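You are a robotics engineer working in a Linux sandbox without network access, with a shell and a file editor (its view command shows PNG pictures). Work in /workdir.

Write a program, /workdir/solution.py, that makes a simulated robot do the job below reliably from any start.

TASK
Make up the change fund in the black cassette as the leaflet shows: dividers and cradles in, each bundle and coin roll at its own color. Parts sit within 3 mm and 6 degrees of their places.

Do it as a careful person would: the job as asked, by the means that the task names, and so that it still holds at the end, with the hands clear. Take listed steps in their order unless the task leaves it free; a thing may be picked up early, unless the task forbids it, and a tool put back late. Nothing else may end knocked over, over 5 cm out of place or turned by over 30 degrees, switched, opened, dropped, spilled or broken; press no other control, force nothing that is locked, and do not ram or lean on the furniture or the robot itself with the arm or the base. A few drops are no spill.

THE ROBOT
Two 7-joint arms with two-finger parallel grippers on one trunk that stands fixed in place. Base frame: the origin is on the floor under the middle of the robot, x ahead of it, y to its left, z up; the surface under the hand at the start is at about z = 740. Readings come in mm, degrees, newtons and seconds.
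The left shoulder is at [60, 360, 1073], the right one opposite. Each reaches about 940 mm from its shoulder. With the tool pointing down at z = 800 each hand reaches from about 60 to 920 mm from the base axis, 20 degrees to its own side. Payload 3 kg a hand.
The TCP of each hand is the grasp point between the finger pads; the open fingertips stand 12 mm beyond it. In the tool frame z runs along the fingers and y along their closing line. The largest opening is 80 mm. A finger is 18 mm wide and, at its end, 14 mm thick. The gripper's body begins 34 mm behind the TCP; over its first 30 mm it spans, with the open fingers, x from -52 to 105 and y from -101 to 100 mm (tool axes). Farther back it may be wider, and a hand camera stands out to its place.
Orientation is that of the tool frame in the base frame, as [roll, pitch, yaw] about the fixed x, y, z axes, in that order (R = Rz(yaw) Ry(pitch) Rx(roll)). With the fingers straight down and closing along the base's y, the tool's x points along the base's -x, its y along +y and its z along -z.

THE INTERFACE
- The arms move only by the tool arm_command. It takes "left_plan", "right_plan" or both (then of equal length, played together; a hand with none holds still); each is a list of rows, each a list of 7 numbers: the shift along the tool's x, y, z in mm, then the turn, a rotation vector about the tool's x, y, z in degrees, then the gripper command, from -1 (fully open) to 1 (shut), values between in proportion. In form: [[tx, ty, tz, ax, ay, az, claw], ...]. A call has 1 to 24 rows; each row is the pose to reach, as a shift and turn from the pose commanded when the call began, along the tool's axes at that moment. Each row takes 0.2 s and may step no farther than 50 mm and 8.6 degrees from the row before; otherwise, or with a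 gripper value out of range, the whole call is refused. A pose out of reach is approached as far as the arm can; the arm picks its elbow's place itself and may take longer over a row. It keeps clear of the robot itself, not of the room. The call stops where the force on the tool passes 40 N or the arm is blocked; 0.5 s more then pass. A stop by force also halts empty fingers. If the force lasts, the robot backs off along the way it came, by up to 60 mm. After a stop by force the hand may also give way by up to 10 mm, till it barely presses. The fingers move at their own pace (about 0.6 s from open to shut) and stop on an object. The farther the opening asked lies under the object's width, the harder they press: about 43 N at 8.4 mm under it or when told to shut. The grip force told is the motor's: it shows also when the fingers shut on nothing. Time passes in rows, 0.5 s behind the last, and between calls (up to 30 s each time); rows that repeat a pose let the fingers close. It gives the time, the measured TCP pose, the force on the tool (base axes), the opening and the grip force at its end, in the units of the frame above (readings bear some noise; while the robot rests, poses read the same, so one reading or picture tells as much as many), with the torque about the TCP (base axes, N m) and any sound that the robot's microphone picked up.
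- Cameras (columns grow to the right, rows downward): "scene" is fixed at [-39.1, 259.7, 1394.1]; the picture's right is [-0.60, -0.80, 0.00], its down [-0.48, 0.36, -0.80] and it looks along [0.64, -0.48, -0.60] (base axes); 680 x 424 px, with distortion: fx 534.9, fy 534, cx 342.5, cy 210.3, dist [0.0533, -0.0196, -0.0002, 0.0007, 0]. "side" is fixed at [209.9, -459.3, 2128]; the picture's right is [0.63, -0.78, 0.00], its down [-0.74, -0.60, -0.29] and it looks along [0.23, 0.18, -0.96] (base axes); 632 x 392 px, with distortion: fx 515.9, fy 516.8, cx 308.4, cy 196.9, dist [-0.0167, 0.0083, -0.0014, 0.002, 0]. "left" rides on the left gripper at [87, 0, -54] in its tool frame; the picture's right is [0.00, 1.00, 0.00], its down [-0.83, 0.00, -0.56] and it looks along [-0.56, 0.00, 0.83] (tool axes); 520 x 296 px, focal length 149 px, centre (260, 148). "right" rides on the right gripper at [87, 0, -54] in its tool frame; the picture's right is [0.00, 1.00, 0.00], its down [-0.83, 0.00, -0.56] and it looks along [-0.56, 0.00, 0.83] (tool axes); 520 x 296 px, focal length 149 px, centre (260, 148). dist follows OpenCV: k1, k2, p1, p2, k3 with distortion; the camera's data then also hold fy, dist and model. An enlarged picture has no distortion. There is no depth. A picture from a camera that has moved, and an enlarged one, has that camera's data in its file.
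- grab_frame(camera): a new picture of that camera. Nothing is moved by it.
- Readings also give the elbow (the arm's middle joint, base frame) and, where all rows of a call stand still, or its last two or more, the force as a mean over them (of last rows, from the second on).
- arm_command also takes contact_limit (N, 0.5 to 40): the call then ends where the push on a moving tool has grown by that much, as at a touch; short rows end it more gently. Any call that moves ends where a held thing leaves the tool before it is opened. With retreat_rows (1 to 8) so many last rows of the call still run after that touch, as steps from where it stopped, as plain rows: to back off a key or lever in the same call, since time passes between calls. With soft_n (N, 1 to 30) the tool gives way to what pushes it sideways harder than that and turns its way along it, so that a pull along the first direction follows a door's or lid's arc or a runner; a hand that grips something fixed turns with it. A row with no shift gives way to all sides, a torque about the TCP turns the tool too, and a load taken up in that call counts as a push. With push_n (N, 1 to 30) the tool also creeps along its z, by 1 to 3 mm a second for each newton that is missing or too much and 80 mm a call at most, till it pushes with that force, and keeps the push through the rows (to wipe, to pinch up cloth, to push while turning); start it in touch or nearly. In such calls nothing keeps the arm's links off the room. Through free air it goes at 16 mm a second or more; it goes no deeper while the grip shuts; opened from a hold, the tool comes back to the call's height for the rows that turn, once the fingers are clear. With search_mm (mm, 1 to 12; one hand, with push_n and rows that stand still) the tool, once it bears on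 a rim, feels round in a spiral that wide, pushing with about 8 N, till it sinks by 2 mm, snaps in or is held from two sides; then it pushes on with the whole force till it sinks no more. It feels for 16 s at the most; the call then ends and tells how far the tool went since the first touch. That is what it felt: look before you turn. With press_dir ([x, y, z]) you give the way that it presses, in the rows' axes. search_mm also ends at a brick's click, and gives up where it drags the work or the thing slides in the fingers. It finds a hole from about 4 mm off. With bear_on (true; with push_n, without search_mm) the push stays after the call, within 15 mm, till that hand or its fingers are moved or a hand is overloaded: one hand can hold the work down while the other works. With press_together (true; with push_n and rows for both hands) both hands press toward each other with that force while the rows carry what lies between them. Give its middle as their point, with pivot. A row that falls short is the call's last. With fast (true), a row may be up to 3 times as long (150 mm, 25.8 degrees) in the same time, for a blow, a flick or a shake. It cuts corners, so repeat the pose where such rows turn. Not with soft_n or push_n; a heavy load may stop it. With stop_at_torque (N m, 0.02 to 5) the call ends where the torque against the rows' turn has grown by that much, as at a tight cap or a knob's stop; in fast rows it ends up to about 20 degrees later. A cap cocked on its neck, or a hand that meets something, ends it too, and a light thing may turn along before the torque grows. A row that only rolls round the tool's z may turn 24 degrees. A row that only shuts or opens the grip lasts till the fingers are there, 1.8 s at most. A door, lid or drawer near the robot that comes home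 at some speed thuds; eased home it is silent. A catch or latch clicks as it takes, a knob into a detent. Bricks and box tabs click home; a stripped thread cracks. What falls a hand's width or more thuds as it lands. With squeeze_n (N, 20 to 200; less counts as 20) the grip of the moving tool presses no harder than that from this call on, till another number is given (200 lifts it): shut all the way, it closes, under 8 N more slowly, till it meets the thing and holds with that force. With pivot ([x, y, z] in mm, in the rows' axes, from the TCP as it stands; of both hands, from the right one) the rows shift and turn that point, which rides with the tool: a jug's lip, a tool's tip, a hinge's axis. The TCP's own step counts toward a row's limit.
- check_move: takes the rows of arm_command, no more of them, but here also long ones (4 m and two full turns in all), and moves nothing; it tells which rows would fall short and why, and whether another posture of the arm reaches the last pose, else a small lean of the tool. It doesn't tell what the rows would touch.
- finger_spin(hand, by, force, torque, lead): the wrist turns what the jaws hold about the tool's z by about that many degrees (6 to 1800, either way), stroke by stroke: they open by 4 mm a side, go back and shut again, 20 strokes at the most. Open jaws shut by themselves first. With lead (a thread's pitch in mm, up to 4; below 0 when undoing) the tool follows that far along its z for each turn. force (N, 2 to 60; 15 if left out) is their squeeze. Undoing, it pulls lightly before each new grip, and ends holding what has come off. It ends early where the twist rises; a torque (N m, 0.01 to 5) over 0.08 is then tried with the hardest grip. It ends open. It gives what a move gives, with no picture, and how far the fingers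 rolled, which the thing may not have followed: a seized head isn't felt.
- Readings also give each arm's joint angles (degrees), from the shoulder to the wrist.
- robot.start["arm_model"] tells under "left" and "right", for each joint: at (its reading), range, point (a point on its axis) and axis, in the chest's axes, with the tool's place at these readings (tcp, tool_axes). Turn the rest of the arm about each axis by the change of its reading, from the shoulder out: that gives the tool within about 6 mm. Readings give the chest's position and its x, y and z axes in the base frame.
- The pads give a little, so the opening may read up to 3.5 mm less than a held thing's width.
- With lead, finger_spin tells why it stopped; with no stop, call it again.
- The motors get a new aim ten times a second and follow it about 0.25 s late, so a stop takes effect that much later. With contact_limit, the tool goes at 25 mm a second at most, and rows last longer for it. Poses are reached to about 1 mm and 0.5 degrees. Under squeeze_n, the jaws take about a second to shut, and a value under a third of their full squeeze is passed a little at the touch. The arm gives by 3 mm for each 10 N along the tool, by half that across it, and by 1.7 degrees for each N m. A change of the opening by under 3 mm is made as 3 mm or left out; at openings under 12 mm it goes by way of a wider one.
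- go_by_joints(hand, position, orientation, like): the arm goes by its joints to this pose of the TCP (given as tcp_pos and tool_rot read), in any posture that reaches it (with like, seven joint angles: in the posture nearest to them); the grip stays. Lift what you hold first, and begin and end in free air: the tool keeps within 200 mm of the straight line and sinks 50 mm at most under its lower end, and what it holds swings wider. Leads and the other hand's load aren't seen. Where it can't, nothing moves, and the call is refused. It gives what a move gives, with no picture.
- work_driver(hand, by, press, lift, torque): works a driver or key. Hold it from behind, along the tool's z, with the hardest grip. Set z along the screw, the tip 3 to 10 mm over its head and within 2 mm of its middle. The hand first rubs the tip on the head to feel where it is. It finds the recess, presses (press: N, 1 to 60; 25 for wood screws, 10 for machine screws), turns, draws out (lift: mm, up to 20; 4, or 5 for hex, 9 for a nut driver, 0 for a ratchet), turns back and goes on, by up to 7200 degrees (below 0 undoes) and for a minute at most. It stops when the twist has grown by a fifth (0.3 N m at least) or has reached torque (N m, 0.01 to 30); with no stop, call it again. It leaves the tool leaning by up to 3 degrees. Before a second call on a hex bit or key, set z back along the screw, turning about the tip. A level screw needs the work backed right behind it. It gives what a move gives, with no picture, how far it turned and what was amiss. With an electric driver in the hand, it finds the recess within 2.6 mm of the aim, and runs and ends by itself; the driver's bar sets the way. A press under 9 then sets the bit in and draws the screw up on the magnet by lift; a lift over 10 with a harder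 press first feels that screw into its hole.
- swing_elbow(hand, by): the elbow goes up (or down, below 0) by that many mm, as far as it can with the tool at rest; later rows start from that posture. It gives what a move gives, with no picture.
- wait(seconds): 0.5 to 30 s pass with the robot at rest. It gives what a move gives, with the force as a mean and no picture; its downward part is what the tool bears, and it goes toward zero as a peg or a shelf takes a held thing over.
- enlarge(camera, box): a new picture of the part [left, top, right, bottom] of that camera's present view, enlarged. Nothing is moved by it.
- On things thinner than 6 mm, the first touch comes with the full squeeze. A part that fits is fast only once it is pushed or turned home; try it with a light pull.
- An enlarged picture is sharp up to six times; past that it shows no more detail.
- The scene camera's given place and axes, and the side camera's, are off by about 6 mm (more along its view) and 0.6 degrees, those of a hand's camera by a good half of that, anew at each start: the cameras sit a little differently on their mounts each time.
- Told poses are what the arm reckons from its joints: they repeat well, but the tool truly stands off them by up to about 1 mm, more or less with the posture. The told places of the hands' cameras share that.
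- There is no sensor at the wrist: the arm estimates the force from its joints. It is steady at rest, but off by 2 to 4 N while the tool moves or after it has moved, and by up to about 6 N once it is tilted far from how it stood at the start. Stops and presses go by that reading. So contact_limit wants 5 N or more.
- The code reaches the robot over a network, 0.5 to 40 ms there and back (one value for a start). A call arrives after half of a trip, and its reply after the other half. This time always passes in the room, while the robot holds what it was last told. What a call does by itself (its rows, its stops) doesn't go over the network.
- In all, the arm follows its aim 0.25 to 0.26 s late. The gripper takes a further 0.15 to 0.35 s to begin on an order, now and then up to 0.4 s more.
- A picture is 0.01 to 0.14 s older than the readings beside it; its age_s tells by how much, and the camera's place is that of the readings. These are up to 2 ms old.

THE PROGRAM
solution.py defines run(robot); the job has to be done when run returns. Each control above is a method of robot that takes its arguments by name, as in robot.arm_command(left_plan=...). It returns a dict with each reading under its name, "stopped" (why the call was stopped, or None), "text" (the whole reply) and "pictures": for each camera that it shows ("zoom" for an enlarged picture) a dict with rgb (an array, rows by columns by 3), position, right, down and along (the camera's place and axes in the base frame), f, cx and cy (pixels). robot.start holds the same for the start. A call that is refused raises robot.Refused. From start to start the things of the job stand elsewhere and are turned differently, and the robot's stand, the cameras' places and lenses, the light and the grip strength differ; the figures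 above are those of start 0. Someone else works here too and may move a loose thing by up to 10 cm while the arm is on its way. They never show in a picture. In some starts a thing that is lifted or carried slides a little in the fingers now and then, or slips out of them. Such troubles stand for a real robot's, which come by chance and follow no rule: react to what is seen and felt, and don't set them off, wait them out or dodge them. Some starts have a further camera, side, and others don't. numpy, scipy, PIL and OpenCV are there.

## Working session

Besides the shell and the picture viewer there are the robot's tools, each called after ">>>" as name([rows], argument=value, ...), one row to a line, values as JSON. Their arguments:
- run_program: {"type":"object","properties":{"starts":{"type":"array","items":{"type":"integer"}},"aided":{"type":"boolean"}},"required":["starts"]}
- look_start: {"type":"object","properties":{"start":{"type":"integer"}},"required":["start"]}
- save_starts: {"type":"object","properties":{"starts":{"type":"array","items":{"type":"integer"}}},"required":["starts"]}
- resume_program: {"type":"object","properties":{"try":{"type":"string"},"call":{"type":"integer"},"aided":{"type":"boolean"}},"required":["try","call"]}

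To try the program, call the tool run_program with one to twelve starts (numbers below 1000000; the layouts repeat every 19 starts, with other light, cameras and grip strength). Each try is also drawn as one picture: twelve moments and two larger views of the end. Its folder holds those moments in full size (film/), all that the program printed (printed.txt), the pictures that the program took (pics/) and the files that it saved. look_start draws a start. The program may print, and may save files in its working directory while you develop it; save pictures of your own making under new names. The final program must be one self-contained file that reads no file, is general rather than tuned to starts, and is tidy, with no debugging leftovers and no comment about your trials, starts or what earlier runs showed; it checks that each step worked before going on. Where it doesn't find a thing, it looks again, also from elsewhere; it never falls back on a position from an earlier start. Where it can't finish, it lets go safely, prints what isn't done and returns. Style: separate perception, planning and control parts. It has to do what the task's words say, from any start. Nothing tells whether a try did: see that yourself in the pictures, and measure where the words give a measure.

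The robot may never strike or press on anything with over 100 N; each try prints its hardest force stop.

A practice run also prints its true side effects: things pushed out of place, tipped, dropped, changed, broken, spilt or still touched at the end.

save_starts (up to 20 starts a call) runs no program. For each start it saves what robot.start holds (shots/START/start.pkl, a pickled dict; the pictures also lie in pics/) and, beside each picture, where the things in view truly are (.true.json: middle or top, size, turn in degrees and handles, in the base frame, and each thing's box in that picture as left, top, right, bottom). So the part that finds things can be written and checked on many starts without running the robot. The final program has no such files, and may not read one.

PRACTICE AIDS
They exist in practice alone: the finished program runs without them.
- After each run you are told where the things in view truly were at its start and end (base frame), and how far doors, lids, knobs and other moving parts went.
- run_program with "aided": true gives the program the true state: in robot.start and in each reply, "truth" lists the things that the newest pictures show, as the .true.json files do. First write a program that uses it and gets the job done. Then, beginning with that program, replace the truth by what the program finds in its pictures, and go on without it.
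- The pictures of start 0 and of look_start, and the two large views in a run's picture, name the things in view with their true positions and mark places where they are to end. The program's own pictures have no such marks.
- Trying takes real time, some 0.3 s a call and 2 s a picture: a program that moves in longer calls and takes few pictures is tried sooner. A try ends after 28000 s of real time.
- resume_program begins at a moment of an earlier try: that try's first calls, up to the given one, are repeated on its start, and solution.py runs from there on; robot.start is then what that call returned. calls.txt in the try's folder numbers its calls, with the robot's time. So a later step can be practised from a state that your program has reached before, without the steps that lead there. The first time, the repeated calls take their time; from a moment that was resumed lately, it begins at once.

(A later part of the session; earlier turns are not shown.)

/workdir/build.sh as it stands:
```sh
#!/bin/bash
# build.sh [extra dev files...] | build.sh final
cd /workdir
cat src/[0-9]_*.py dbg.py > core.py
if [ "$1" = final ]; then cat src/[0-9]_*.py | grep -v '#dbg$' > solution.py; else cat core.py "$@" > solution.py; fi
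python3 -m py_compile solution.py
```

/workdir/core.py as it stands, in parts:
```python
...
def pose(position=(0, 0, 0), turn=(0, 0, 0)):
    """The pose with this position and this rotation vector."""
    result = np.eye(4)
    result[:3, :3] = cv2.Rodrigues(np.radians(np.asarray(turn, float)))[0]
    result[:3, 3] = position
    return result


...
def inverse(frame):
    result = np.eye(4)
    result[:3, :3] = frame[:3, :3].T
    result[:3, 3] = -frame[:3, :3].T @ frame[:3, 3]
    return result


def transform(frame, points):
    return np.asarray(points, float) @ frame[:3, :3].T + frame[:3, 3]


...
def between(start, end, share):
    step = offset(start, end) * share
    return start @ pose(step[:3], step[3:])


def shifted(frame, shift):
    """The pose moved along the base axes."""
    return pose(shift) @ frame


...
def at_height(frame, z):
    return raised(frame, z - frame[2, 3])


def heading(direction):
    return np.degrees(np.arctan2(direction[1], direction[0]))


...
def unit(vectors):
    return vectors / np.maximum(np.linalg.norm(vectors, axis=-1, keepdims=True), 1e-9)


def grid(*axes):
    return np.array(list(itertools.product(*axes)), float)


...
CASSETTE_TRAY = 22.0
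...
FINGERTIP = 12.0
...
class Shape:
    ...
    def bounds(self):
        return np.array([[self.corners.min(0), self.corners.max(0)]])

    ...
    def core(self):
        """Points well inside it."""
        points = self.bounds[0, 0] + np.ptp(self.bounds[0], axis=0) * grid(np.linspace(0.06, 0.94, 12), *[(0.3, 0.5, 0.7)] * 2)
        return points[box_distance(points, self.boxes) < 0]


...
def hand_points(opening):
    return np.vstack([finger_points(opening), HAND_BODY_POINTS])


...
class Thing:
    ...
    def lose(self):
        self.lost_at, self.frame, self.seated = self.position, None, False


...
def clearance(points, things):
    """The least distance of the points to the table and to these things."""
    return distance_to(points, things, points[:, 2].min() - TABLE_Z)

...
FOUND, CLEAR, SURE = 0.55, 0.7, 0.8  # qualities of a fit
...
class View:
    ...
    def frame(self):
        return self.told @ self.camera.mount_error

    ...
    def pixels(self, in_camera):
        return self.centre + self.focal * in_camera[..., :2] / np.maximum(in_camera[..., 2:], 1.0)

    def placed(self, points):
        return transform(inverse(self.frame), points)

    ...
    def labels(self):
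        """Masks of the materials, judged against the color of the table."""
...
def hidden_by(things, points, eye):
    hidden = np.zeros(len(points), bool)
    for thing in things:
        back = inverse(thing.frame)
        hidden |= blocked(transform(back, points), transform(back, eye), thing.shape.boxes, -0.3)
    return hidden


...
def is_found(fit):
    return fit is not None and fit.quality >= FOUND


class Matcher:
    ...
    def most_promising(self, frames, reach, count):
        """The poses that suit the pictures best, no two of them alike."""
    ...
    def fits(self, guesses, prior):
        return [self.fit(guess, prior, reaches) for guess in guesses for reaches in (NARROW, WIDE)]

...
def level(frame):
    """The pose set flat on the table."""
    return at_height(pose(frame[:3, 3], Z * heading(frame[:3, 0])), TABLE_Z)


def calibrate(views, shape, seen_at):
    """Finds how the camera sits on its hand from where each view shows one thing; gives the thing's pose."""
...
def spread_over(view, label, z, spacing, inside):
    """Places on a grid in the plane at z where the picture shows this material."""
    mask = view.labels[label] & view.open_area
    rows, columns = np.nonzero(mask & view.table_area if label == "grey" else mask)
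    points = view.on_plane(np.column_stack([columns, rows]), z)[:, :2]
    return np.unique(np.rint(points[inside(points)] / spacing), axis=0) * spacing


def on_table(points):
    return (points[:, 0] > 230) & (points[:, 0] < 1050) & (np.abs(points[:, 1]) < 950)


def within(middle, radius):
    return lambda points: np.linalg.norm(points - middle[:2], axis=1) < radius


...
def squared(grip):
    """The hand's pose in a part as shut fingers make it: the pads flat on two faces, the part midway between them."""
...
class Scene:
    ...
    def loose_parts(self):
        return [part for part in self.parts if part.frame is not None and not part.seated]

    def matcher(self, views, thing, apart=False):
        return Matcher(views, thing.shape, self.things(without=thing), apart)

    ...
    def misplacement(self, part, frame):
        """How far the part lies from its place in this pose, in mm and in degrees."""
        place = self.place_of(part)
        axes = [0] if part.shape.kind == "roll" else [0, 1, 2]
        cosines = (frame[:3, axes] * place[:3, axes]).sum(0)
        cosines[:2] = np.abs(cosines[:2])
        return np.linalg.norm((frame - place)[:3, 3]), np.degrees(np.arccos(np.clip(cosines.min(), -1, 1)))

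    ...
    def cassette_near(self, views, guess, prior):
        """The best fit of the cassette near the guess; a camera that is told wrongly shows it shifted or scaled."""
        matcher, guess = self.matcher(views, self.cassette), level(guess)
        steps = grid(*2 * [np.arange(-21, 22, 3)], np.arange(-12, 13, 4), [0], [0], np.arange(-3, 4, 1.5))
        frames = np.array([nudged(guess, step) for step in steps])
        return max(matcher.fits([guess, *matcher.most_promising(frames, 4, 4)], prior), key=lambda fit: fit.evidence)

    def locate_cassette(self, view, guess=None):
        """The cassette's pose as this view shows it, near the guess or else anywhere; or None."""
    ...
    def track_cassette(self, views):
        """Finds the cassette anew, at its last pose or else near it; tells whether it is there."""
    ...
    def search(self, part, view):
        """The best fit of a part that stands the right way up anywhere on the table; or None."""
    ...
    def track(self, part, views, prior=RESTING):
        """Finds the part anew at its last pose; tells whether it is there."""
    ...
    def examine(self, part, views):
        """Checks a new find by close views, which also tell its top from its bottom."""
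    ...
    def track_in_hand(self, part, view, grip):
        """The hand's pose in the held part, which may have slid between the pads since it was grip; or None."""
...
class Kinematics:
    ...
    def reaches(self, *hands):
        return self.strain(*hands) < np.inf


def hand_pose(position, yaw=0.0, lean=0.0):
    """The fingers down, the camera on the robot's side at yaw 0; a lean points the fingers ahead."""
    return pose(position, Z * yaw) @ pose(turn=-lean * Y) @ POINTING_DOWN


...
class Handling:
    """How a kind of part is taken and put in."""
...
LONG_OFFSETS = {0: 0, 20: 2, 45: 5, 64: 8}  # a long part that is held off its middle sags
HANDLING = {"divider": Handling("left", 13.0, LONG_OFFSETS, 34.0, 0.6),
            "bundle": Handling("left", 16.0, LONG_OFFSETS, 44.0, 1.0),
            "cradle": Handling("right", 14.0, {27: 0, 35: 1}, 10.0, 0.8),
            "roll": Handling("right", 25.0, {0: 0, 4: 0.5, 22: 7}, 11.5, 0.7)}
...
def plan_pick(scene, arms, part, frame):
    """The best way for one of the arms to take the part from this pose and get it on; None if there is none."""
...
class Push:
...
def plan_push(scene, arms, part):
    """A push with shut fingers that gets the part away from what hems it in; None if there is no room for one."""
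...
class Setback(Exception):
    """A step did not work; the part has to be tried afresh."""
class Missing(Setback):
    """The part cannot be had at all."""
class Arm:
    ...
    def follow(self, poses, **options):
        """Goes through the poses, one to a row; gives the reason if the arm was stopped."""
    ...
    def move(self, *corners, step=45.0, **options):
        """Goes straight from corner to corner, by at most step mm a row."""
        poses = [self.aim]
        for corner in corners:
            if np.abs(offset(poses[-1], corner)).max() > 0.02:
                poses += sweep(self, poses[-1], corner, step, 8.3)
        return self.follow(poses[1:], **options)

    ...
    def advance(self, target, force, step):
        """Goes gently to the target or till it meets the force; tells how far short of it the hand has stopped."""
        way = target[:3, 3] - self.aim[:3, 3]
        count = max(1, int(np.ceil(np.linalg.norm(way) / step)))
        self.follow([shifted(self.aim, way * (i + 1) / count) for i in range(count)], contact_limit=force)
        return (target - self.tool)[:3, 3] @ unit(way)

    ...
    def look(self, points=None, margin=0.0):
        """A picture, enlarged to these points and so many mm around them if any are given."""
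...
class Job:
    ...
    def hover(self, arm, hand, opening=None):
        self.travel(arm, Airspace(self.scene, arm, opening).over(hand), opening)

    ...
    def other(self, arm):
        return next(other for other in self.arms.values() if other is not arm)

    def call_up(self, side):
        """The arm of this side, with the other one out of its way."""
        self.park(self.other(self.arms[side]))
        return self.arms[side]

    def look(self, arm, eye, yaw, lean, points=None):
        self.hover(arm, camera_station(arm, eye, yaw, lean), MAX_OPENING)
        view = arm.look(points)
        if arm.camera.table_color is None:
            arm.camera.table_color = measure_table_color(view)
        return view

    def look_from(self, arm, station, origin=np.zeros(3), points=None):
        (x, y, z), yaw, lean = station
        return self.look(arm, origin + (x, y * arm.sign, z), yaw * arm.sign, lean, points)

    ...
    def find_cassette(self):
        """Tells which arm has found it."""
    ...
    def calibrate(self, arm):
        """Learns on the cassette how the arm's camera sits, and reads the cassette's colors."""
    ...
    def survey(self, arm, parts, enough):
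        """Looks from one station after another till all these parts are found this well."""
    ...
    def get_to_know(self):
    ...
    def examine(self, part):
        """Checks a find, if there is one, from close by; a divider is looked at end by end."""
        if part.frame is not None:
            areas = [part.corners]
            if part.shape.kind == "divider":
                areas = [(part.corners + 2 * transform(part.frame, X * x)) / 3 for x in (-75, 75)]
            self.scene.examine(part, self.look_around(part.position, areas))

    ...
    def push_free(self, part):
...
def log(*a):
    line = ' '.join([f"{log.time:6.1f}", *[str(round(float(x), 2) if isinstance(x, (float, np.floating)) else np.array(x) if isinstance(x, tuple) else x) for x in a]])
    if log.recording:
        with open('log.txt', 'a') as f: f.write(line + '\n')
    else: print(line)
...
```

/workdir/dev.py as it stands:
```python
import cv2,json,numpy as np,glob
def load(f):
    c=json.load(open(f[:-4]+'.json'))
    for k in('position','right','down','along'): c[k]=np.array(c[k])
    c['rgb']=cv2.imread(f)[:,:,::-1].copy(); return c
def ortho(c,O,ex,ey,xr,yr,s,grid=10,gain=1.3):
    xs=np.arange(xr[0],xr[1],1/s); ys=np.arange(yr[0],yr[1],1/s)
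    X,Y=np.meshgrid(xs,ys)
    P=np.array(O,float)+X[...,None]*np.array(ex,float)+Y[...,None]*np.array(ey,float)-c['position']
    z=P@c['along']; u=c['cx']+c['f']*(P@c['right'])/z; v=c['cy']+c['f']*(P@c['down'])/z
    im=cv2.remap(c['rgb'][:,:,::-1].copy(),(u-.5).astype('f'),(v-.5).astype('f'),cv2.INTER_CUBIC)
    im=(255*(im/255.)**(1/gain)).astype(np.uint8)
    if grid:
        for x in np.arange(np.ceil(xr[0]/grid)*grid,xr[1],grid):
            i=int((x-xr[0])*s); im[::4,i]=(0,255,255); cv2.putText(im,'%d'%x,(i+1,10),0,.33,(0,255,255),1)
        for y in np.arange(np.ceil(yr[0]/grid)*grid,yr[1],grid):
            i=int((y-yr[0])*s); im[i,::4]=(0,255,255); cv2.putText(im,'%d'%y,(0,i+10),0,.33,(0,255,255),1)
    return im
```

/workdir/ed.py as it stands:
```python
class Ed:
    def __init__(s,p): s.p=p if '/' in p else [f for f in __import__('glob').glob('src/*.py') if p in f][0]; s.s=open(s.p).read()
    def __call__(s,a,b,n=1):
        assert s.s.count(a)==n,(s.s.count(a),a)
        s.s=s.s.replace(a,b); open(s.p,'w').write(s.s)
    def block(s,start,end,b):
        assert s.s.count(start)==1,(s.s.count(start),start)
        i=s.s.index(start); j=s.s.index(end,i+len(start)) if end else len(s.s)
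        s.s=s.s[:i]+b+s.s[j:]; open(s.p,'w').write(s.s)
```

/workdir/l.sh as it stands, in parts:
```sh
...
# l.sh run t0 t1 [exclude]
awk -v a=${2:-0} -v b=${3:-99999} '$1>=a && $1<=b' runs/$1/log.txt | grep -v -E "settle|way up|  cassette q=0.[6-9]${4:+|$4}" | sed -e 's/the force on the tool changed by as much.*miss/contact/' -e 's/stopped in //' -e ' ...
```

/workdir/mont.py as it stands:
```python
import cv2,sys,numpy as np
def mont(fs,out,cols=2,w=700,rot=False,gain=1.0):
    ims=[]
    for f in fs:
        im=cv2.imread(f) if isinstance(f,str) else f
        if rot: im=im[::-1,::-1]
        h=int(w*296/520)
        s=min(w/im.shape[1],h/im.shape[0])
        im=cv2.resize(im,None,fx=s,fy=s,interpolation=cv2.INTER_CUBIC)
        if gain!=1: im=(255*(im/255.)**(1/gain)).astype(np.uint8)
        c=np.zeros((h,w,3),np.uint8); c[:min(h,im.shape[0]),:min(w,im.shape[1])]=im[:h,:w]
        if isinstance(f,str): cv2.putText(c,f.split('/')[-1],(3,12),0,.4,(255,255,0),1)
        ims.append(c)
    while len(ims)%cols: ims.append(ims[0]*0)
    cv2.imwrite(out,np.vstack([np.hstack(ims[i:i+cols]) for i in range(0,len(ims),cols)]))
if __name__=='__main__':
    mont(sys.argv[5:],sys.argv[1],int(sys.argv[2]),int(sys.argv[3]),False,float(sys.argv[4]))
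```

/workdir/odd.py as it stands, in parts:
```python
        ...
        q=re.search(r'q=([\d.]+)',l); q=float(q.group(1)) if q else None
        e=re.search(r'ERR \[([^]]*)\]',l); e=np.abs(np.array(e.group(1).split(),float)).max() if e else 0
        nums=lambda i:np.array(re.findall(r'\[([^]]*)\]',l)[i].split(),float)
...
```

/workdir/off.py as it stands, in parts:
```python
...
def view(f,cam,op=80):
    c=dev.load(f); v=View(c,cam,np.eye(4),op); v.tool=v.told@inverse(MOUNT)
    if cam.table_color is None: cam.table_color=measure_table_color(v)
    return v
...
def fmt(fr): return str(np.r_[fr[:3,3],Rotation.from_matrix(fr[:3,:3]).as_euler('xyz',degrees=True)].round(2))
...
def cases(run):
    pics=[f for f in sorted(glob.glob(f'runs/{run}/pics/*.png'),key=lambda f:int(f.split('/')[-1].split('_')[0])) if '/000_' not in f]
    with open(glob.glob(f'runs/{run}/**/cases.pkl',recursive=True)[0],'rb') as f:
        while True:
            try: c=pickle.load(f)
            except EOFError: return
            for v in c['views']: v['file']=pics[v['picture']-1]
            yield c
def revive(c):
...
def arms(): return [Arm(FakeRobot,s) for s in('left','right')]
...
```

```bash
cd /workdir; for r in runs/014* runs/015*; do awk -v r=$r '/ result .* bundle/{ s=$0; sub(/.*\[/,"",s); split(s,a," "); if (a[1]+0>1.4) {print r; for(i=n-9;i<n;i++) print "   " buf[i%20]; print "   " $0} } {buf[n%20]=$0; n++}' $r/log.txt; done | sed -e 's/the force on the tool changed by as much.*miss/contact/' -e 's/  */ /g' | grep -v "start14\|opening" | cut -c1-150 | head -90
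```

```text
runs/014_start15
 447.2 settle [ 0.67 0.06 1.63 0.11 -0.11 -0.17] 0.68
 456.7 cassette q=0.84 s=0.88 c=0.75 e=171 [-0.9 -0.7 0.2 -0.2 0.2 -0.2]
 457.9 in hand 1.0 [ 0. -0.6 0.2 -0.4 0.1 0. ] ERR [ 0.7 -0.6 0.7] yaw 0 tilt 1
 459.1 settle [ 0.65 0.56 -1.01 0.13 -0.03 0.02] 0.66
 463.7 sunk [ 1.35 -0.04 0.29 0.13 -0.13 0.02]
 467.9 cassette q=0.86 s=0.97 c=0.69 e=183 [ 0.2 0.3 0.4 -0.1 -0. 0.1]
 469.0 track blue bundle q=0.90 s=0.90 c=1.00 e=161 [ 0.7 -0.2 -0. 0. -0.3 0.1] ERR [0.7 0.3 0.8] yaw 0 tilt 0
 469.0 result blue bundle [2.18 0.45]
runs/015_start10
 391.5 settle [ 0.36 0.24 0.32 -0.24 -0.01 0.23] 0.37
 401.6 cassette q=0.93 s=0.93 c=0.86 e=301 [ 0. 0.3 -0.3 0. -0. 0. ]
 402.8 in hand 0.96 [ 0.2 0.1 -0.5 -0.1 -0.1 -0. ] ERR [-0.1 -0.4 0.5] yaw 0 tilt 1
 404.2 settle [-0.09 -0.17 -1.21 0.26 -0. -0.08] 0.28
 408.7 sunk [ 0.91 -0.07 0.49 0.26 -0.1 -0.08]
 412.8 cassette q=0.92 s=0.92 c=1.00 e=287 [ 0. -0. 0.1 -0. -0. 0. ]
 414.0 track red bundle q=0.97 s=0.97 c=1.00 e=185 [ 0. 1. -0.4 -0.4 0.2 -0.1] ERR [-0.2 -0.5 -0.1] yaw -0 tilt 0
 414.0 result red bundle [1.48 0.24]
runs/015_start11
 826.7 locate cassette q=0.69 s=0.69 c=0.82 e=319 [ 625.3 -131.2 739.4 -0.8 -0. 0.1]
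 826.7 cassette q=0.00 s=0.00 c=0.00 e=0 [-0.2 -1. 0.6 0. -0. -0.1]
 829.1 in hand 1.0 [-0.1 -0.3 5.9 -0. -1.2 -0.1] ERR [-0. -0.7 0.1] yaw 0 tilt 2
 830.3 settle [ 0.06 -0.07 0.61 0.07 -0.15 -0.29] 0.45
 835.0 sunk [ 1.16 0.33 0.71 0.07 -0.05 -0.29]
 839.3 cassette q=0.94 s=0.94 c=1.00 e=284 [-0.4 -0.7 0.3 -0.1 0.1 -0.2]
 840.5 track blue bundle q=0.99 s=0.99 c=1.00 e=192 [ 0.9 -1.2 -0.1 -0.9 0.2 -0.1] ERR [ 0.4 -1.5 -0.1] yaw -0 tilt 0
 840.5 result blue bundle [2.09 0.72]
runs/015_start12
 469.9 settle [ 0.7 0.11 0.98 -0.33 -0.02 0.33] 0.71
 479.3 cassette q=0.84 s=0.86 c=0.79 e=258 [-0.8 0.1 -0.8 -0. 0.1 -0.2]
 480.5 in hand 0.91 [ 0.1 -0.3 -0.3 -0.3 0.2 0.2] ERR [ 0.4 -1. -0.6] yaw -0 tilt 0
 481.7 settle [ 0.39 0.53 0.25 -0.11 -0.22 0.05] 0.61
 486.5 sunk [ 1.29 0.23 -0.05 0.09 -0.12 0.06]
 490.5 cassette q=0.94 s=0.94 c=1.00 e=319 [-0.5 -0.2 0.1 -0. -0. -0.1]
 491.7 track blue bundle q=0.99 s=0.99 c=1.00 e=191 [ 0.4 0.3 0.3 -0.2 0.1 0.1] ERR [-0.1 -1.1 -0.6] yaw 0 tilt 0
 491.7 result blue bundle [2.26 0.25]
 479.1 locate cassette q=0.55 s=0.58 c=0.76 e=163 [725.2 -80.3 740. -0.1 0.2 0.1]
 479.1 cassette q=0.75 s=0.79 c=0.74 e=173 [-5.3 -3.2 2.3 0.1 0. -0.3]
 481.2 in hand 0.91 [ 0.6 -0.9 -0.4 -0.2 0.4 0.1] ERR [ 0.1 -0.4 0. ] yaw -0 tilt 0
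 482.5 settle [ 0.01 -0.64 -0.67 -0.17 0.19 -0.11] 0.79
 487.0 sunk [ 0.81 -0.44 -0.27 -0.17 0.39 -0.11]
 491.0 cassette q=0.81 s=0.81 c=1.00 e=224 [ 0.1 0. 0.2 -0.1 -0. -0. ]
 492.2 track blue bundle q=0.92 s=0.92 c=1.00 e=164 [ 1. -0.1 0.3 0.2 -0.2 0.1] ERR [ 0.8 -0.4 0.3] yaw 0 tilt 0
 492.2 result blue bundle [1.59 0.22]
runs/015_start17
 424.7 settle [-0.3 -0.12 -0.62 0.17 0.1 0.07] 0.3
 434.6 cassette q=0.93 s=0.93 c=0.88 e=291 [ 0.2 0.2 -0.2 -0. -0.1 0.1]
 435.8 in hand 0.97 [-0.2 -0.1 -0.2 0.1 0.3 -0.1] ERR [-0.1 -0.1 -0.7] yaw 0 tilt 1
 437.2 settle [ 0.85 0.05 0.48 -0.08 -0.17 0.09] 0.85
 441.9 sunk [ 1.45 -0.15 0.58 0.02 0.13 0.09]
 446.4 cassette q=0.89 s=0.89 c=1.00 e=262 [-0. -0.4 -0. 0. 0. -0. ]
 447.6 track red bundle q=0.96 s=0.96 c=1.00 e=176 [ 1. 0.5 -0.2 0.2 0. -0.1] ERR [-0. 0.6 -1. ] yaw 0 tilt 0
 447.6 result red bundle [2.43 0.22]
runs/015_start4
 428.8 settle [-0.15 0.46 0.25 0.16 -0.07 -0.05] 0.47
 438.9 cassette q=0.91 s=0.91 c=0.87 e=294 [-0.3 -0.2 -0.2 0.1 -0.1 0. ]
 440.1 in hand 0.97 [-0.2 -0.3 -0.1 -0.1 0.2 -0.1] ERR [ 0.5 0.1 -0.5] yaw -0 tilt 0
 441.5 settle [ 0.42 -0.66 0.67 -0.14 0.12 -0.03] 0.71
 446.2 sunk [ 1.22 -0.56 0.27 -0.04 0.12 -0.03]
 450.2 cassette q=0.93 s=0.93 c=1.00 e=288 [ 0.2 -0.2 0.1 -0.1 0.1 0. ]
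 451.4 track red bundle q=0.99 s=0.99 c=1.00 e=192 [ 0.5 0.2 0.2 0.1 -0.3 -0.1] ERR [ 0.9 1.1 -0.3] yaw -0 tilt 0
 451.4 result red bundle [1.46 0.34]
```

```bash
cd /workdir; cp -r src src_v4; cat > e.py <<'E'
from ed import Ed
r=Ed('6_job')
r('''self.scene.locate_cassette(self.look_from(self.call_up(side), station), on_table)''','''self.scene.locate_cassette(self.look_from(self.call_up(side), station))''')
r('''scene.locate_cassette(view, within(cassette.position, 40 if views else 140))''','''scene.locate_cassette(view, cassette.frame)''')
r.block('''    def get_to_know(self):''','''    def examine(self''','''    def get_to_know(self):
        first = self.arms[self.find_cassette()]
        second = self.other(first)
        for arm in (first, second):
            self.calibrate(self.call_up(arm.side))
        if not self.scene.parts:
            raise Setback("the colors of the cassette could not be read")
        for arm in (second, first):
            own = [part for part in self.scene.parts if HANDLING[part.shape.kind].side == arm.side]
            self.survey(self.call_up(arm.side), own, FOUND)

''')
r('''            self.scene.misses.append(target)
''','''            part.misses.append(target)
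''')
r('''            self.scene.misses.append(start)
''','''            arm.load.misses.append(start)
''')
r.block('''    def push_free(self, part):''','''    def look_at_load''','''    def push_free(self, part):
        """Pushes the part away from what hems it in; tells whether there is room for that."""
        push = plan_push(self.scene, list(self.arms.values()), part)
        if push is not None:
            log(" push", push.start[:3, 3], push.end[:3, 3])  #dbg
            part.misses.clear()
            arm = self.call_up(push.arm.side)
            self.hover(arm, push.start, 0.0)
            if arm.advance(push.start, 8, 5) < 4:
                arm.advance(push.end, 15, 4)
                arm.move(shifted(arm.aim, 8 * unit((push.start - push.end)[:3, 3])))
                part.frame = shifted(part.frame, (arm.tool - push.start)[:3, 3])
        return push is not None

''')
r('''        arm = self.pick(part)
        if arm is None:
            if looked_for:
                self.push_free(part)
            return False
''','''        if len(part.misses) >= 3 and self.push_free(part):
            return False
        arm = self.pick(part)
        if arm is None:
            if looked_for and not self.push_free(part):
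                raise Missing("there is no room to take it")
            return False
''')
r('''        self.scene.track_cassette(views)
        for part in self.scene.parts:
            if part.seated and part.shape.kind != "divider":
''','''        if not self.scene.track_cassette(views):
            return
        for part in self.scene.parts:
            if part.seated and part.shape.kind != "divider":
''')

r=Ed('2_models')
r('''    lost_at: np.ndarray = None  # where it was last, while its pose is not known
''','''    lost_at: np.ndarray = None  # where it was last, while its pose is not known
    misses: list = field(default_factory=list)  # poses of a hand in which it did not get hold of it
''')
r('''        points = self.bounds[0, 0] + np.ptp(self.bounds[0], axis=0) * grid(np.linspace(0.06, 0.94, 12), *[(0.3, 0.5, 0.7)] * 2)
''','''        shares = grid(np.linspace(0.06, 0.94, 12), (0.25, 0.5, 0.75), (0.25, 0.5, 0.75))
        points = self.bounds[0, 0] + np.ptp(self.bounds[0], axis=0) * shares
''')

r=Ed('3_perception')
r('''        self.misses = []  # poses of a hand in which it did not get hold of a part
''','')
r('''def within(middle, radius):
    return lambda points: np.linalg.norm(points - middle[:2], axis=1) < radius


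''','')
r('''def spread_over(view, label, z, spacing, inside):''','''def spread_over(view, label, z, spacing):''')
r('''points[inside(points)]''','''points[on_table(points)]''')
r('''TABLE_Z + CASSETTE_TRAY, 8, on_table)''','''TABLE_Z + CASSETTE_TRAY, 8)''')
r('''else 1), 3, on_table)
            free = ~hidden_by(matcher.things, np.column_stack([places, np.full(len(places), top - 4)]), view.eye)
''','''else 1), 3)
            tops = np.column_stack([places, np.full(len(places), top - 4)])
            free = ~hidden_by(matcher.things, tops, view.eye) & ~self.over_cassette(tops)
''')
r('''            fit = max((self.cassette_near([view], guess, prior) for guess in guesses), key=lambda fit: fit.evidence, default=None)
''','''            fit = best_proven(self.cassette_near([view], guess, prior) for guess in guesses)
''')
r('''        return max(matcher.fits([guess, *matcher.most_promising(frames, 4, 4)], prior), key=lambda fit: fit.evidence)
''','''        return best_proven(matcher.fits([guess, *matcher.most_promising(frames, 4, 4)], prior))
''')
r('''        fits = self.matcher(views, self.cassette).fits([level(self.cassette.frame)], prior)
        fit = max(fits, key=lambda fit: fit.evidence)
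''','''        fit = best_proven(self.matcher(views, self.cassette).fits([level(self.cassette.frame)], prior))
''')
r('''        return max(fits, key=lambda fit: fit.evidence)
''','''        return best_proven(fits)
''')
r('''def favored(expected, rival):''','''def best_proven(fits):
    return max(fits, key=lambda fit: fit.evidence, default=None)


def favored(expected, rival):''')
r('''        distance, angle = self.misplacement(part, frame)
        return distance < 2.7 and angle < 5
''','''        distance, angle = self.misplacement(part, frame)
        return distance < TOLERANCES[part.shape.kind] and angle < 5

    def over_cassette(self, points):
        local = transform(inverse(self.cassette.frame), points)
        return (np.abs(local[..., :2]) < self.cassette.shape.size[:2] / 2).all(-1)
''')
r('''SEARCH_RADIUS = 170.0
''','''SEARCH_RADIUS = 170.0
TOLERANCES = {"divider": 3.0, "cradle": 3.0, "roll": 3.0, "bundle": 2.2}  # only a bundle has play in its seat
''')
r('''        near = [part for part in self.loose_parts()
''','''        if self.over_cassette(middle):
            self.track_cassette(views)
        near = [part for part in self.loose_parts()
''')
r('''        for part in doubtful:
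            part.frame = None
''','''        for part in doubtful:
            part.lose()
''')
r('''                elif part is not wanted:
                    part.frame = doubtful[part]
''','')
r('''        if not is_found(fit):
            return None
        part.frame = fit.frame
        return inverse(fit.frame) @ view.tool
''','''        return inverse(fit.frame) @ view.tool if is_found(fit) else None
''')

r=Ed('4_planning')
r('''for miss in scene.misses)''','''for miss in part.misses)''')
r('''"bundle": Handling("left", 16.0, LONG_OFFSETS, 44.0, 1.0)''','''"bundle": Handling("left", 16.0, LONG_OFFSETS, 44.0, 0.7)''')
r.block('''def plan_push(scene, arms, part):''',None,'''def plan_push(scene, arms, part):
    """A push with shut fingers that gets the part away from what hems it in; None if there is no room for one."""
    things, points, pushes = scene.things(without=part), transform(part.frame, part.shape.surface), []
    for turn, distance in grid((0, 180, 90, -90), (32, 50, 80, 110)):
        angle = heading(part.frame[:3, 0]) + turn
        way = pose(turn=Z * angle)[:3, 0]
        in_slot = min(clearance(points, things), 0) if turn % 180 == 0 else 0
        jam = in_slot - min(clearance(points + way * distance * share, things) for share in (0.3, 0.6, 1))
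        if jam > 5:
            continue
        beside = np.abs((points - part.position) @ np.cross(Z, way)) < 9
        rear = points[beside][(points[beside] @ way).argmin()]
        contact = part.position + way * ((rear - part.position) @ way)
        face = points[beside & (np.abs((points - rear) @ way) < 9)]
        contact[2] = max(face[:, 2].min() + 2.5, face[:, 2].max() - 14) + FINGERTIP
        for arm, yaw in itertools.product(arms, (0, 180, 90, -90)):
            start = hand_pose(contact - way * (15 if yaw % 180 == 0 else 21), angle + yaw)
            end = shifted(start, way * (distance + 6))
            path = (transform(between(start, end, share), hand_points(0)) for share in np.linspace(0, 1, 10))
            if min(clearance(bulk, things) for bulk in path) > 0.5 and arm.kinematics.reaches(start, end):
                pick = plan_pick(scene, arms, part, shifted(part.frame, way * distance))
                cost = (20 if pick is None else pick.grasp.cost) + max(jam, 0) + 0.04 * distance
                pushes.append((cost, Push(arm, start, end)))
                break
    return min(pushes, key=lambda entry: entry[0], default=(0, None))[1]
''')

r=Ed('5_control')
r('''        self.force = np.array(reply[f"{self.side}_wrist_force"])  #dbg
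''','''        self.force = np.array(reply[f"{self.side}_wrist_force"])  #dbg
        self.hold(self.grip)

    def hold(self, grip):
        """Takes note of the hand's pose in its load, and so of where that is."""
        self.grip = grip
        if self.load is not None:
            self.load.frame = self.tool @ inverse(grip)
''')
r('''            part, self.load = self.load, None
            part.frame = self.tool @ inverse(self.grip)
            log("DROP", part, part.position)  #dbg
''','''            log("DROP", self.load, self.load.position)  #dbg
            self.load = None
''')
r('''        self.load, self.grip, self.grip_width = part, squared(inverse(frame) @ self.tool), self.opening
''','''        self.load, self.grip_width = part, self.opening
        self.hold(squared(inverse(frame) @ self.tool))
''')
r('''        self.load.frame, self.load = self.tool @ inverse(self.grip), None
        self.follow([self.tool])
''','''        self.load = None
        self.follow([at_height(self.aim, self.tool[2, 3])])
''')
r=Ed('6_job')
r('''        view = arm.look(transform(arm.aim @ inverse(arm.grip), arm.load.shape.corners), 8)
        grip = self.scene.track_in_hand(arm.load, view, arm.grip)
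        arm.grip = arm.grip if grip is None else grip
        arm.load.frame = arm.tool @ inverse(arm.grip)
''','''        view = arm.look(arm.load.corners, 8)
        grip = self.scene.track_in_hand(arm.load, view, arm.grip)
        if grip is not None:
            arm.hold(grip)
''')
E
python3 e.py && ./build.sh && grep -n "misses" src/*.py | grep -v "edge_res\|weights\|pull\|close =" 
```

```text
src/2_models.py:294:    misses: list = field(default_factory=list)  # poses of a hand in which it did not get hold of it
src/3_perception.py:231:    """The misses in pixels, their slopes by the thing's and by the camera's pose, and the pixels to a mm."""
src/3_perception.py:235:    misses = ((view.pixels(placed) - matches.targets) * matches.normals).sum(1)
src/3_perception.py:242:    return misses, by_thing, by_camera, scale
src/3_perception.py:246:    return 1 / (1 + (misses / np.maximum(0.35 * reach * scale, 0.35)) ** 2)
src/3_perception.py:389:                    misses, slopes = misses + halo * matches.outward, np.column_stack([slopes, matches.outward])
src/4_planning.py:279:        yield 5 * sum(is_alike(hand, miss) for miss in part.misses)
src/6_job.py:166:            part.misses.append(target)
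src/6_job.py:175:            arm.load.misses.append(start)
src/6_job.py:207:            part.misses.clear()
src/6_job.py:299:        if len(part.misses) >= 3 and self.push_free(part):
```

```bash
cd /workdir; ./build.sh; cat > t3.py <<'E'
from off import *
import core
core.log=lambda *a:None; core.log.pictures=0; core.log.recording=False; core.log.truth=[]
for c in cases('015_start13'):
    if 150<c['t']<158 and c['tag']=='track':
        V,sc,p=revive(c); A=arms()
        t=time.time(); print('pick',plan_pick(sc,A,p,p.frame),time.time()-t)
        t=time.time(); push=plan_push(sc,A,p); print(time.time()-t, push and (push.arm.side,fmt(push.start),fmt(push.end)))
        break
E
python3 t3.py
cat > reg.py <<'E'
# colour agreement at the true poses in recorded cases
from off import *
import core,sys
lines=[]
def lg(*a): lines.append(' '.join(map(str,a)))
lg.pictures=0; lg.recording=False; lg.truth=[]; core.log=lg
import re
for run in sys.argv[2:]:
    n=0
    for c in cases(run):
        if c['tag'] not in sys.argv[1].split(','): continue
        V,sc,p=revive(c); lines.clear(); lg.truth=c['truth']
        if c['tag']=='track': sc.track(p,V)
        elif c['tag']=='hand': sc.track_in_hand(p,V[0],c['extra'])
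        elif c['tag']=='search': sc.search(p,V[0])
        l=lines[-1]; n+=1
        q=re.search(r'q=([\d.]+)|in hand ([\d.]+)',l); q=float(q.group(1) or q.group(2)) if q else 0
        e=re.search(r'ERR \[([^]]*)\]',l); e=np.abs(np.array(e.group(1).split(),float)).max() if e else 0
        if q<.62 or e>3: print(run,round(c['t']),p,re.sub(' +',' ',l)[:140],flush=True)
    print(run,'n',n,flush=True)
E
(python3 reg.py search 015_start1 015_start2 014_start0 014_start15 015_start4 015_start7 > r1.txt 2>&1 &  python3 reg.py search 015_start9 015_start10 015_start12 015_start16 015_start17 014_start3 > r2.txt 2>&1; wait); cat r1.txt r2.txt
```

```text
pick None 1.7051405906677246
6.985733270645142 ('left', '[769.23  73.77 779.69 180.     0.    -0.23]', '[653.23  74.23 779.69 180.     0.    -0.23]')
015_start1 32 divider survey divider q=0.58 s=0.58 c=0.89 e=45 [525.5 155.9 767.1 0. 0. -7.1] ERR [-0.5 -1.1 0.1] yaw -0 tilt 0
015_start1 62 orange roll survey orange roll q=0.94 s=0.94 c=1.00 e=69 [ 748.8 -361.8 757.1 0. 0.2 -8.4] ERR [-4.2 1.2 0.1] yaw 89 tilt 90
015_start1 62 green roll survey green roll q=0.57 s=0.75 c=0.56 e=49 [ 764.5 -261.7 754.4 0. -0.1 -10.1] ERR [-1.5 -0.7 0.4] yaw 87 tilt 90
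015_start1 69 green roll survey green roll q=0.51 s=0.65 c=0.59 e=25 [ 767.5 -260.8 754.2 -0. -0.1 -10. ] ERR [1.5 0.2 0.2] yaw 87 tilt 90
015_start1 73 green roll survey green roll None 
015_start1 77 green roll survey green roll None 
015_start1 293 blue cradle survey blue cradle q=0.42 s=0.59 c=0.50 e=54 [ 742. -424.5 752.7 -0.6 0.4 -12.3] ERR [ 165. -299.5 -12.3] yaw 78 tilt 0
015_start1 296 blue cradle survey blue cradle q=0.30 s=0.44 c=0.49 e=-2 [ 746.5 -416.9 752.1 0. 0.1 -5.2] ERR [ 169.5 -291.9 -12.9] yaw 85 tilt 0
015_start1 299 blue cradle survey blue cradle q=0.52 s=0.52 c=0.92 e=17 [ 850.2 -696.8 753.1 0. -0.1 0.6] ERR [ 273.2 -571.8 -11.9] yaw -89 tilt 0
015_start1 304 blue cradle survey blue cradle q=0.23 s=0.39 c=0.40 e=-13 [ 748.1 -424.6 753. 0.1 -0. -39.9] ERR [ 171.1 -299.6 -12. ] yaw 50 tilt 0
015_start1 308 blue cradle survey blue cradle q=0.42 s=0.42 c=0.80 e=-8 [ 945.8 -695.2 752.8 0.1 -0. 3.6] ERR [ 368.8 -570.2 -12.2] yaw -86 tilt 0
015_start1 313 blue cradle survey blue cradle q=0.37 s=0.61 c=0.40 e=31 [ 761.4 -400.8 752.8 0.2 0. -6.9] ERR [ 184.4 -275.8 -12.2] yaw 83 tilt 0
015_start1 321 blue cradle survey blue cradle q=0.39 s=0.49 c=0.60 e=21 [483.4 635.2 753. 0. -0.1 -0.5] ERR [-93.6 760.2 -12. ] yaw 89 tilt 0
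015_start1 324 blue cradle survey blue cradle q=0.56 s=0.56 c=0.82 e=22 [ 739.7 -425.4 752.9 -0.1 -0.1 3.9] ERR [ 162.7 -300.4 -12.1] yaw -86 tilt 0
015_start1 328 blue cradle survey blue cradle q=0.33 s=0.53 c=0.41 e=32 [464.9 643. 753.2 0.1 -0.1 -0.1] ERR [-112.1 768. -11.8] yaw 90 tilt 0
015_start1 332 blue cradle survey blue cradle q=0.17 s=0.29 c=0.38 e=-39 [800.8 605.6 752.9 0.1 -0.2 -11.6] ERR [223.8 730.6 -12.1] yaw 78 tilt 0
015_start1 337 blue cradle survey blue cradle q=0.49 s=0.50 c=0.78 e=7 [965. 633.8 753. 0.1 0. -5.7] ERR [388. 758.8 -12. ] yaw 84 tilt 0
015_start1 342 blue cradle survey blue cradle None 
015_start1 590 blue cradle survey blue cradle q=0.42 s=0.60 c=0.50 e=56 [ 738.5 -424.5 753.1 -0.1 -0.1 -13.7] ERR [ 161.5 -299.5 -11.9] yaw 76 tilt 0
015_start1 594 blue cradle survey blue cradle q=0.36 s=0.47 c=0.56 e=10 [ 747. -417.1 752.4 0. -0.1 -7.7] ERR [ 170. -292.1 -12.6] yaw 82 tilt 0
015_start1 597 blue cradle survey blue cradle q=0.47 s=0.47 c=0.92 e=8 [ 854.9 -696.7 753.1 0.1 -0.1 1.9] ERR [ 277.9 -571.7 -11.9] yaw -88 tilt 0
015_start1 601 blue cradle survey blue cradle q=0.25 s=0.39 c=0.44 e=-20 [ 751.4 -659. 753.1 0. 0. -52.3] ERR [ 174.4 -534. -11.9] yaw 38 tilt 0
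015_start1 606 blue cradle survey blue cradle q=0.43 s=0.52 c=0.62 e=28 [ 749.2 -413.9 752.7 0.1 0. -9.5] ERR [ 172.2 -288.9 -12.3] yaw 81 tilt 0
015_start1 611 blue cradle survey blue cradle q=0.43 s=0.58 c=0.54 e=21 [ 761.1 -400. 753. -0.1 -0.2 -6.5] ERR [ 184.1 -275. -12. ] yaw 83 tilt 0
015_start1 619 blue cradle survey blue cradle q=0.39 s=0.49 c=0.60 e=21 [483.4 635.1 753. -0. 0. -0.3] ERR [-93.6 760.1 -12. ] yaw 90 tilt 0
015_start1 622 blue cradle survey blue cradle q=0.67 s=0.67 c=0.82 e=56 [ 739. -419. 753.2 0.2 0. -80.8] ERR [ 162. -294. -11.8] yaw 9 tilt 0
015_start1 626 blue cradle survey blue cradle q=0.31 s=0.51 c=0.41 e=23 [465.1 644.2 752.6 -0.2 0.2 0.3] ERR [-111.9 769.2 -12.4] yaw -90 tilt 0
015_start1 631 blue cradle survey blue cradle q=0.19 s=0.35 c=0.34 e=-29 [756. 597.3 753.1 0.1 -0.1 53.5] ERR [179. 722.3 -11.9] yaw -37 tilt 0
015_start1 636 blue cradle survey blue cradle q=0.46 s=0.52 c=0.69 e=23 [927.5 625.9 752.8 0.2 -0. 44.6] ERR [350.5 750.9 -12.2] yaw -45 tilt 0
015_start1 641 blue cradle survey blue cradle None 
015_start1 1077 blue cradle survey blue cradle q=0.35 s=0.43 c=0.61 e=5 [ 487.7 -697. 752.9 0.2 -0.2 0.8] ERR [ -89.3 -572. -12.1] yaw -89 tilt 0
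015_start1 1080 blue cradle survey blue cradle q=0.33 s=0.41 c=0.61 e=-11 [ 750.5 -416.7 753.2 0. -0.2 -8.3] ERR [ 173.5 -291.7 -11.8] yaw 82 tilt 0
015_start1 1084 blue cradle survey blue cradle q=0.55 s=0.55 c=0.92 e=21 [ 848. -696.6 753. 0. 0. 0.4] ERR [ 271. -571.6 -12. ] yaw -90 tilt 0
015_start1 1088 blue cradle survey blue cradle q=0.21 s=0.35 c=0.40 e=-13 [ 747.9 -423.6 753.1 -0. 0. -38.3] ERR [ 170.9 -298.6 -11.9] yaw 52 tilt 0
015_start1 1093 blue cradle survey blue cradle q=0.39 s=0.39 c=0.85 e=-8 [ 958.2 -689.9 753. -0. -0. 25.6] ERR [ 381.2 -564.9 -12. ] yaw -64 tilt 0
015_start1 1098 blue cradle survey blue cradle q=0.38 s=0.45 c=0.65 e=0 [ 743.6 -415.6 752.7 -0.2 0.1 -23.3] ERR [ 166.6 -290.6 -12.3] yaw 67 tilt 0
015_start1 1106 blue cradle survey blue cradle q=0.41 s=0.52 c=0.60 e=29 [483. 635.5 753. 0.1 -0.1 -0.5] ERR [-94. 760.5 -12. ] yaw 90 tilt 0
015_start1 1109 blue cradle survey blue cradle q=0.56 s=0.56 c=0.87 e=32 [ 727.6 -423.4 752.7 0.4 -0.1 -81.1] ERR [ 150.6 -298.4 -12.3] yaw 9 tilt 0
015_start1 1113 blue cradle survey blue cradle q=0.34 s=0.52 c=0.46 e=29 [464.7 635.7 752.9 0. -0.1 -0.7] ERR [-112.3 760.7 -12.1] yaw 89 tilt 0
015_start1 1117 blue cradle survey blue cradle q=0.23 s=0.41 c=0.36 e=-14 [786.2 595.8 752.9 0.1 -0. 52. ] ERR [209.2 720.8 -12.1] yaw -38 tilt 0
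015_start1 1122 blue cradle survey blue cradle q=0.51 s=0.53 c=0.76 e=27 [933.5 630.6 752.7 0.1 0.1 43.9] ERR [356.5 755.6 -12.3] yaw -46 tilt 0
015_start1 1127 blue cradle survey blue cradle None 
015_start1 1367 blue cradle survey blue cradle q=0.37 s=0.59 c=0.43 e=52 [ 737.7 -422.7 753.2 -0.1 -0.4 -16.1] ERR [ 160.7 -297.7 -11.8] yaw 74 tilt 0
015_start1 1370 blue cradle survey blue cradle q=0.37 s=0.49 c=0.56 e=16 [ 745.7 -416. 752.4 -0.1 0.1 -7.2] ERR [ 168.7 -291. -12.6] yaw 83 tilt 0
015_start1 1374 blue cradle survey blue cradle q=0.56 s=0.56 c=0.83 e=26 [ 851.7 -697.4 753.1 0. -0. 0.8] ERR [ 274.7 -572.4 -11.9] yaw -89 tilt 0
015_start1 1379 blue cradle survey blue cradle q=0.18 s=0.33 c=0.35 e=-14 [ 742.6 -423.2 753. -0. 0.1 -56.2] ERR [ 165.6 -298.2 -12. ] yaw 34 tilt 0
015_start1 1384 blue cradle survey blue cradle q=0.41 s=0.41 c=0.81 e=-7 [ 950.4 -697.4 753. -0.1 0.1 9.8] ERR [ 373.4 -572.4 -12. ] yaw -80 tilt 0
015_start1 1389 blue cradle survey blue cradle q=0.35 s=0.44 c=0.60 e=-2 [ 747. -426.3 752.9 0.1 -0.1 -7.3] ERR [ 170. -301.3 -12.1] yaw 83 tilt 0
015_start1 1397 blue cradle survey blue cradle q=0.57 s=0.66 c=0.66 e=20 [ 767.7 -419.5 753. 0. 0.1 -68.8] ERR [ 190.7 -294.5 -12. ] yaw 21 tilt 0
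015_start1 1400 blue cradle survey blue cradle q=0.58 s=0.62 c=0.75 e=54 [ 738. -407.3 753. 0.2 -0.2 -80.2] ERR [ 161. -282.3 -12. ] yaw 10 tilt 0
015_start1 1404 blue cradle survey blue cradle q=0.33 s=0.51 c=0.46 e=21 [464.8 642.5 752.8 -0.1 -0.2 1.5] ERR [-112.2 767.5 -12.2] yaw -89 tilt 0
015_start1 1408 blue cradle survey blue cradle q=0.20 s=0.35 c=0.36 e=-23 [783.4 598.7 752.9 -0. 0.1 49.8] ERR [206.4 723.7 -12.1] yaw -40 tilt 0
015_start1 1413 blue cradle survey blue cradle q=0.48 s=0.53 c=0.70 e=29 [932.8 629.9 752.8 0.1 0. 44. ] ERR [355.8 754.9 -12.2] yaw -46 tilt 0
015_start1 1418 blue cradle survey blue cradle None 
015_start1 n 67
015_start2 31 purple bundle survey purple bundle None 
015_start2 36 purple bundle survey purple bundle q=0.59 s=0.73 c=0.60 e=40 [580.3 232. 778. 0. -0. -9.8] ERR [-13.7 -76. 0. ] yaw 0 tilt 0
015_start2 64 green roll survey green roll q=0.66 s=0.83 c=0.59 e=58 [ 741.7 -309.2 754.2 0. -0. -8.1] ERR [-5.3 -1.2 0.2] yaw 88 tilt 90
015_start2 n 16
014_start0 27 divider survey divider q=0.82 s=0.83 c=0.79 e=93 [836.6 -53.8 766.8 -0.1 -0.7 -85.9] ERR [291.6 -15.8 -0.2] yaw -85 tilt 0
014_start0 27 divider survey divider q=0.60 s=0.60 c=1.00 e=59 [547.2 35.3 767. -0.1 -0. -1.2] ERR [ 0.2 -2.7 -0. ] yaw -0 tilt 0
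014_start0 61 orange cradle survey orange cradle q=0.73 s=0.73 c=0.93 e=50 [ 396.6 -412. 753.1 -0.1 -0.1 1.7] ERR [-1.4 -5. 0.1] yaw 90 tilt 0
014_start0 104 divider survey divider q=0.88 s=0.88 c=1.00 e=173 [920.1 15.7 767.1 -0.8 0.1 -2.8] ERR [373.1 -22.3 0.1] yaw -2 tilt 0
014_start0 134 divider survey divider q=0.67 s=0.67 c=1.00 e=27 [540.5 -65.3 766.8 0.2 -0.1 -7.6] ERR [ -4.5 -27.3 -0.2] yaw -7 tilt 0
014_start0 139 divider survey divider q=0.34 s=0.34 c=0.90 e=-29 [963. 109.1 767.1 -0.2 -0.1 65.2] ERR [416. 71.1 0.1] yaw 66 tilt 0
014_start0 144 divider survey divider q=0.70 s=0.70 c=0.98 e=86 [ 516.9 -258.5 766.9 -0.2 -0. 88. ] ERR [ -28.1 -220.5 -0.1] yaw 89 tilt 0
014_start0 148 divider survey divider q=0.69 s=0.69 c=1.00 e=48 [544.5 -41.7 767. 0. -0. -1.3] ERR [-0.5 -3.7 -0. ] yaw -0 tilt 0
014_start0 257 divider survey divider q=0.82 s=0.82 c=1.00 e=192 [964. 13.8 767.2 -0.6 -0. -2.9] ERR [338. 168.8 -2.8] yaw -3 tilt 0
014_start0 288 divider survey divider q=0.58 s=0.58 c=0.88 e=69 [963.2 6.7 766.3 -0. -0.3 41.8] ERR [337.2 161.7 -3.7] yaw 42 tilt 0
014_start0 292 divider survey divider q=0.69 s=0.69 c=0.84 e=65 [840.1 -80.6 766.9 -0. -0. -85.3] ERR [214.1 74.4 -3.1] yaw -85 tilt 0
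014_start0 297 divider survey divider q=0.68 s=0.68 c=0.93 e=96 [ 515.9 -279.3 766.9 -0.3 0. 89.1] ERR [-110.1 -124.3 -3.1] yaw 89 tilt 0
014_start0 301 divider survey divider q=0.60 s=0.60 c=1.00 e=33 [545.3 -3.7 767. -0. 0. -1.3] ERR [-0.7 -3.7 0. ] yaw -0 tilt 0
014_start0 n 25
014_start15 n 15
015_start4 61 green roll survey green roll q=0.74 s=0.80 c=0.73 e=54 [ 776.9 -335.7 754. -0. 0.1 -13. ] ERR [-5.1 2.3 0. ] yaw -90 tilt 90
015_start4 n 15
015_start7 31 divider survey divider q=0.61 s=0.61 c=0.89 e=54 [663.7 61. 767. 0. -0. -3.2] ERR [-0.3 -1. -0. ] yaw -0 tilt 0
015_start7 31 divider survey divider q=0.55 s=0.55 c=1.00 e=29 [669.6 135.6 767. 0.1 0. -3.4] ERR [ 1.6 -2.4 -0. ] yaw -0 tilt 0
015_start7 n 15
015_start9 30 divider survey divider q=0.60 s=0.60 c=0.99 e=34 [521.9 45.1 767. -0. -0. 3.1] ERR [-0.1 0.1 0. ] yaw 0 tilt 0
015_start9 n 15
015_start10 32 divider survey divider q=0.56 s=0.56 c=1.00 e=30 [601.5 162.7 766.7 -0. -0. 7.3] ERR [-1.5 -3.3 -0.3] yaw -2 tilt 0
015_start10 63 green roll survey green roll q=0.77 s=0.83 c=0.73 e=60 [ 781.4 -265. 754.3 0. -0. -1.8] ERR [-7.6 -1. 0.3] yaw 88 tilt 90
015_start10 n 15
015_start12 30 divider survey divider q=0.68 s=0.68 c=0.90 e=93 [627.4 43.9 766.6 0.1 0.1 -14.1] ERR [ 7.4 -5.1 -0.4] yaw 1 tilt 0
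015_start12 66 green cradle survey green cradle q=0.40 s=0.63 c=0.44 e=68 [ 721.7 -423.1 752.6 -0.1 -0. -7.2] ERR [353.7 172.9 -0.4] yaw -34 tilt 0
015_start12 73 green cradle survey green cradle None 
015_start12 n 17
015_start16 61 green roll survey green roll q=0.64 s=0.66 c=0.76 e=33 [ 733.9 -335.2 754.1 -0. -0.1 20.9] ERR [-3.1 -3.2 0.1] yaw 88 tilt 90
015_start16 n 15
015_start17 32 divider survey divider q=0.59 s=0.59 c=1.00 e=41 [628.8 191.3 766.9 -0. 0. 4.1] ERR [-1.2 2.3 -0.1] yaw 0 tilt 0
015_start17 n 15
014_start3 59 orange roll survey orange roll q=0.90 s=0.90 c=0.95 e=65 [ 701.8 -426.1 757.3 0. -0. 5.6] ERR [-9.2 -1.1 0.3] yaw 89 tilt 90
014_start3 59 green roll survey green roll q=0.78 s=0.81 c=0.76 e=49 [ 693.8 -323.8 754.2 -0. 0. 4.8] ERR [-5.2 -0.8 0.2] yaw 88 tilt 90
014_start3 n 15
```

```bash
cd /workdir; cat > t3.py <<'E'
from off import *
ims=[]
for run,t0 in (('015_start1',62),('015_start2',64),('015_start16',61)):
  for c in cases(run):
    if c['tag']=='search' and abs(c['t']-t0)<1:
        V,sc,p=revive(c)
        if str(p)!='green roll': continue
        v=V[0]; t=[t for t in c['truth'] if t['name'].startswith('dime')][0]
        u,w=v.pixels(v.placed([t['centre']]))[0].round().astype(int)
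        crop=lambda a:a[max(w-22,0):w+22,max(u-40,0):u+40]
        im=np.clip(crop(v.rgb)[:,:,::-1]*1.3,0,255).astype(np.uint8); m=crop(v.labels['green']).astype(np.uint8)*255
        ims.append(np.hstack([cv2.resize(x,(480,264),interpolation=cv2.INTER_NEAREST) for x in (im,cv2.cvtColor(m,cv2.COLOR_GRAY2BGR))]))
        rel=(cv2.GaussianBlur(v.rgb,(0,0),.8)+1)/v.camera.table_color; hsv=cv2.cvtColor(rel.astype(np.float32),cv2.COLOR_RGB2HSV)
        print(run,v.camera.table_color); print(hsv[w-8:w+9:2,u].round(2).T)
        break
cv2.imwrite('v/a.png',np.vstack(ims))
E
python3 t3.py
```

```text
015_start1 [109. 105.  91.]
[[136.31 137.63 140.79 143.04 140.3  139.79 139.29 138.45 134.2 ]
 [  0.4    0.33   0.38   0.4    0.51   0.56   0.57   0.5    0.35]
 [  0.96   1.1    1.06   1.09   0.95   0.91   0.89   0.88   0.91]]
015_start2 [127. 125. 113.]
[[133.08 140.26 143.69 140.95 140.49 139.9  139.52 138.92 137.48]
 [  0.28   0.32   0.35   0.48   0.52   0.57   0.65   0.65   0.59]
 [  1.27   1.31   1.35   1.17   1.13   1.05   0.99   0.97   0.92]]
015_start16 [105. 103.  92.]
[[129.39 131.91 138.5  138.48 138.61 138.56 140.06 141.64 146.48]
 [  0.22   0.33   0.55   0.65   0.68   0.63   0.55   0.39   0.25]
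 [  1.09   0.99   0.93   0.93   0.91   0.95   1.01   1.13   1.29]]
```

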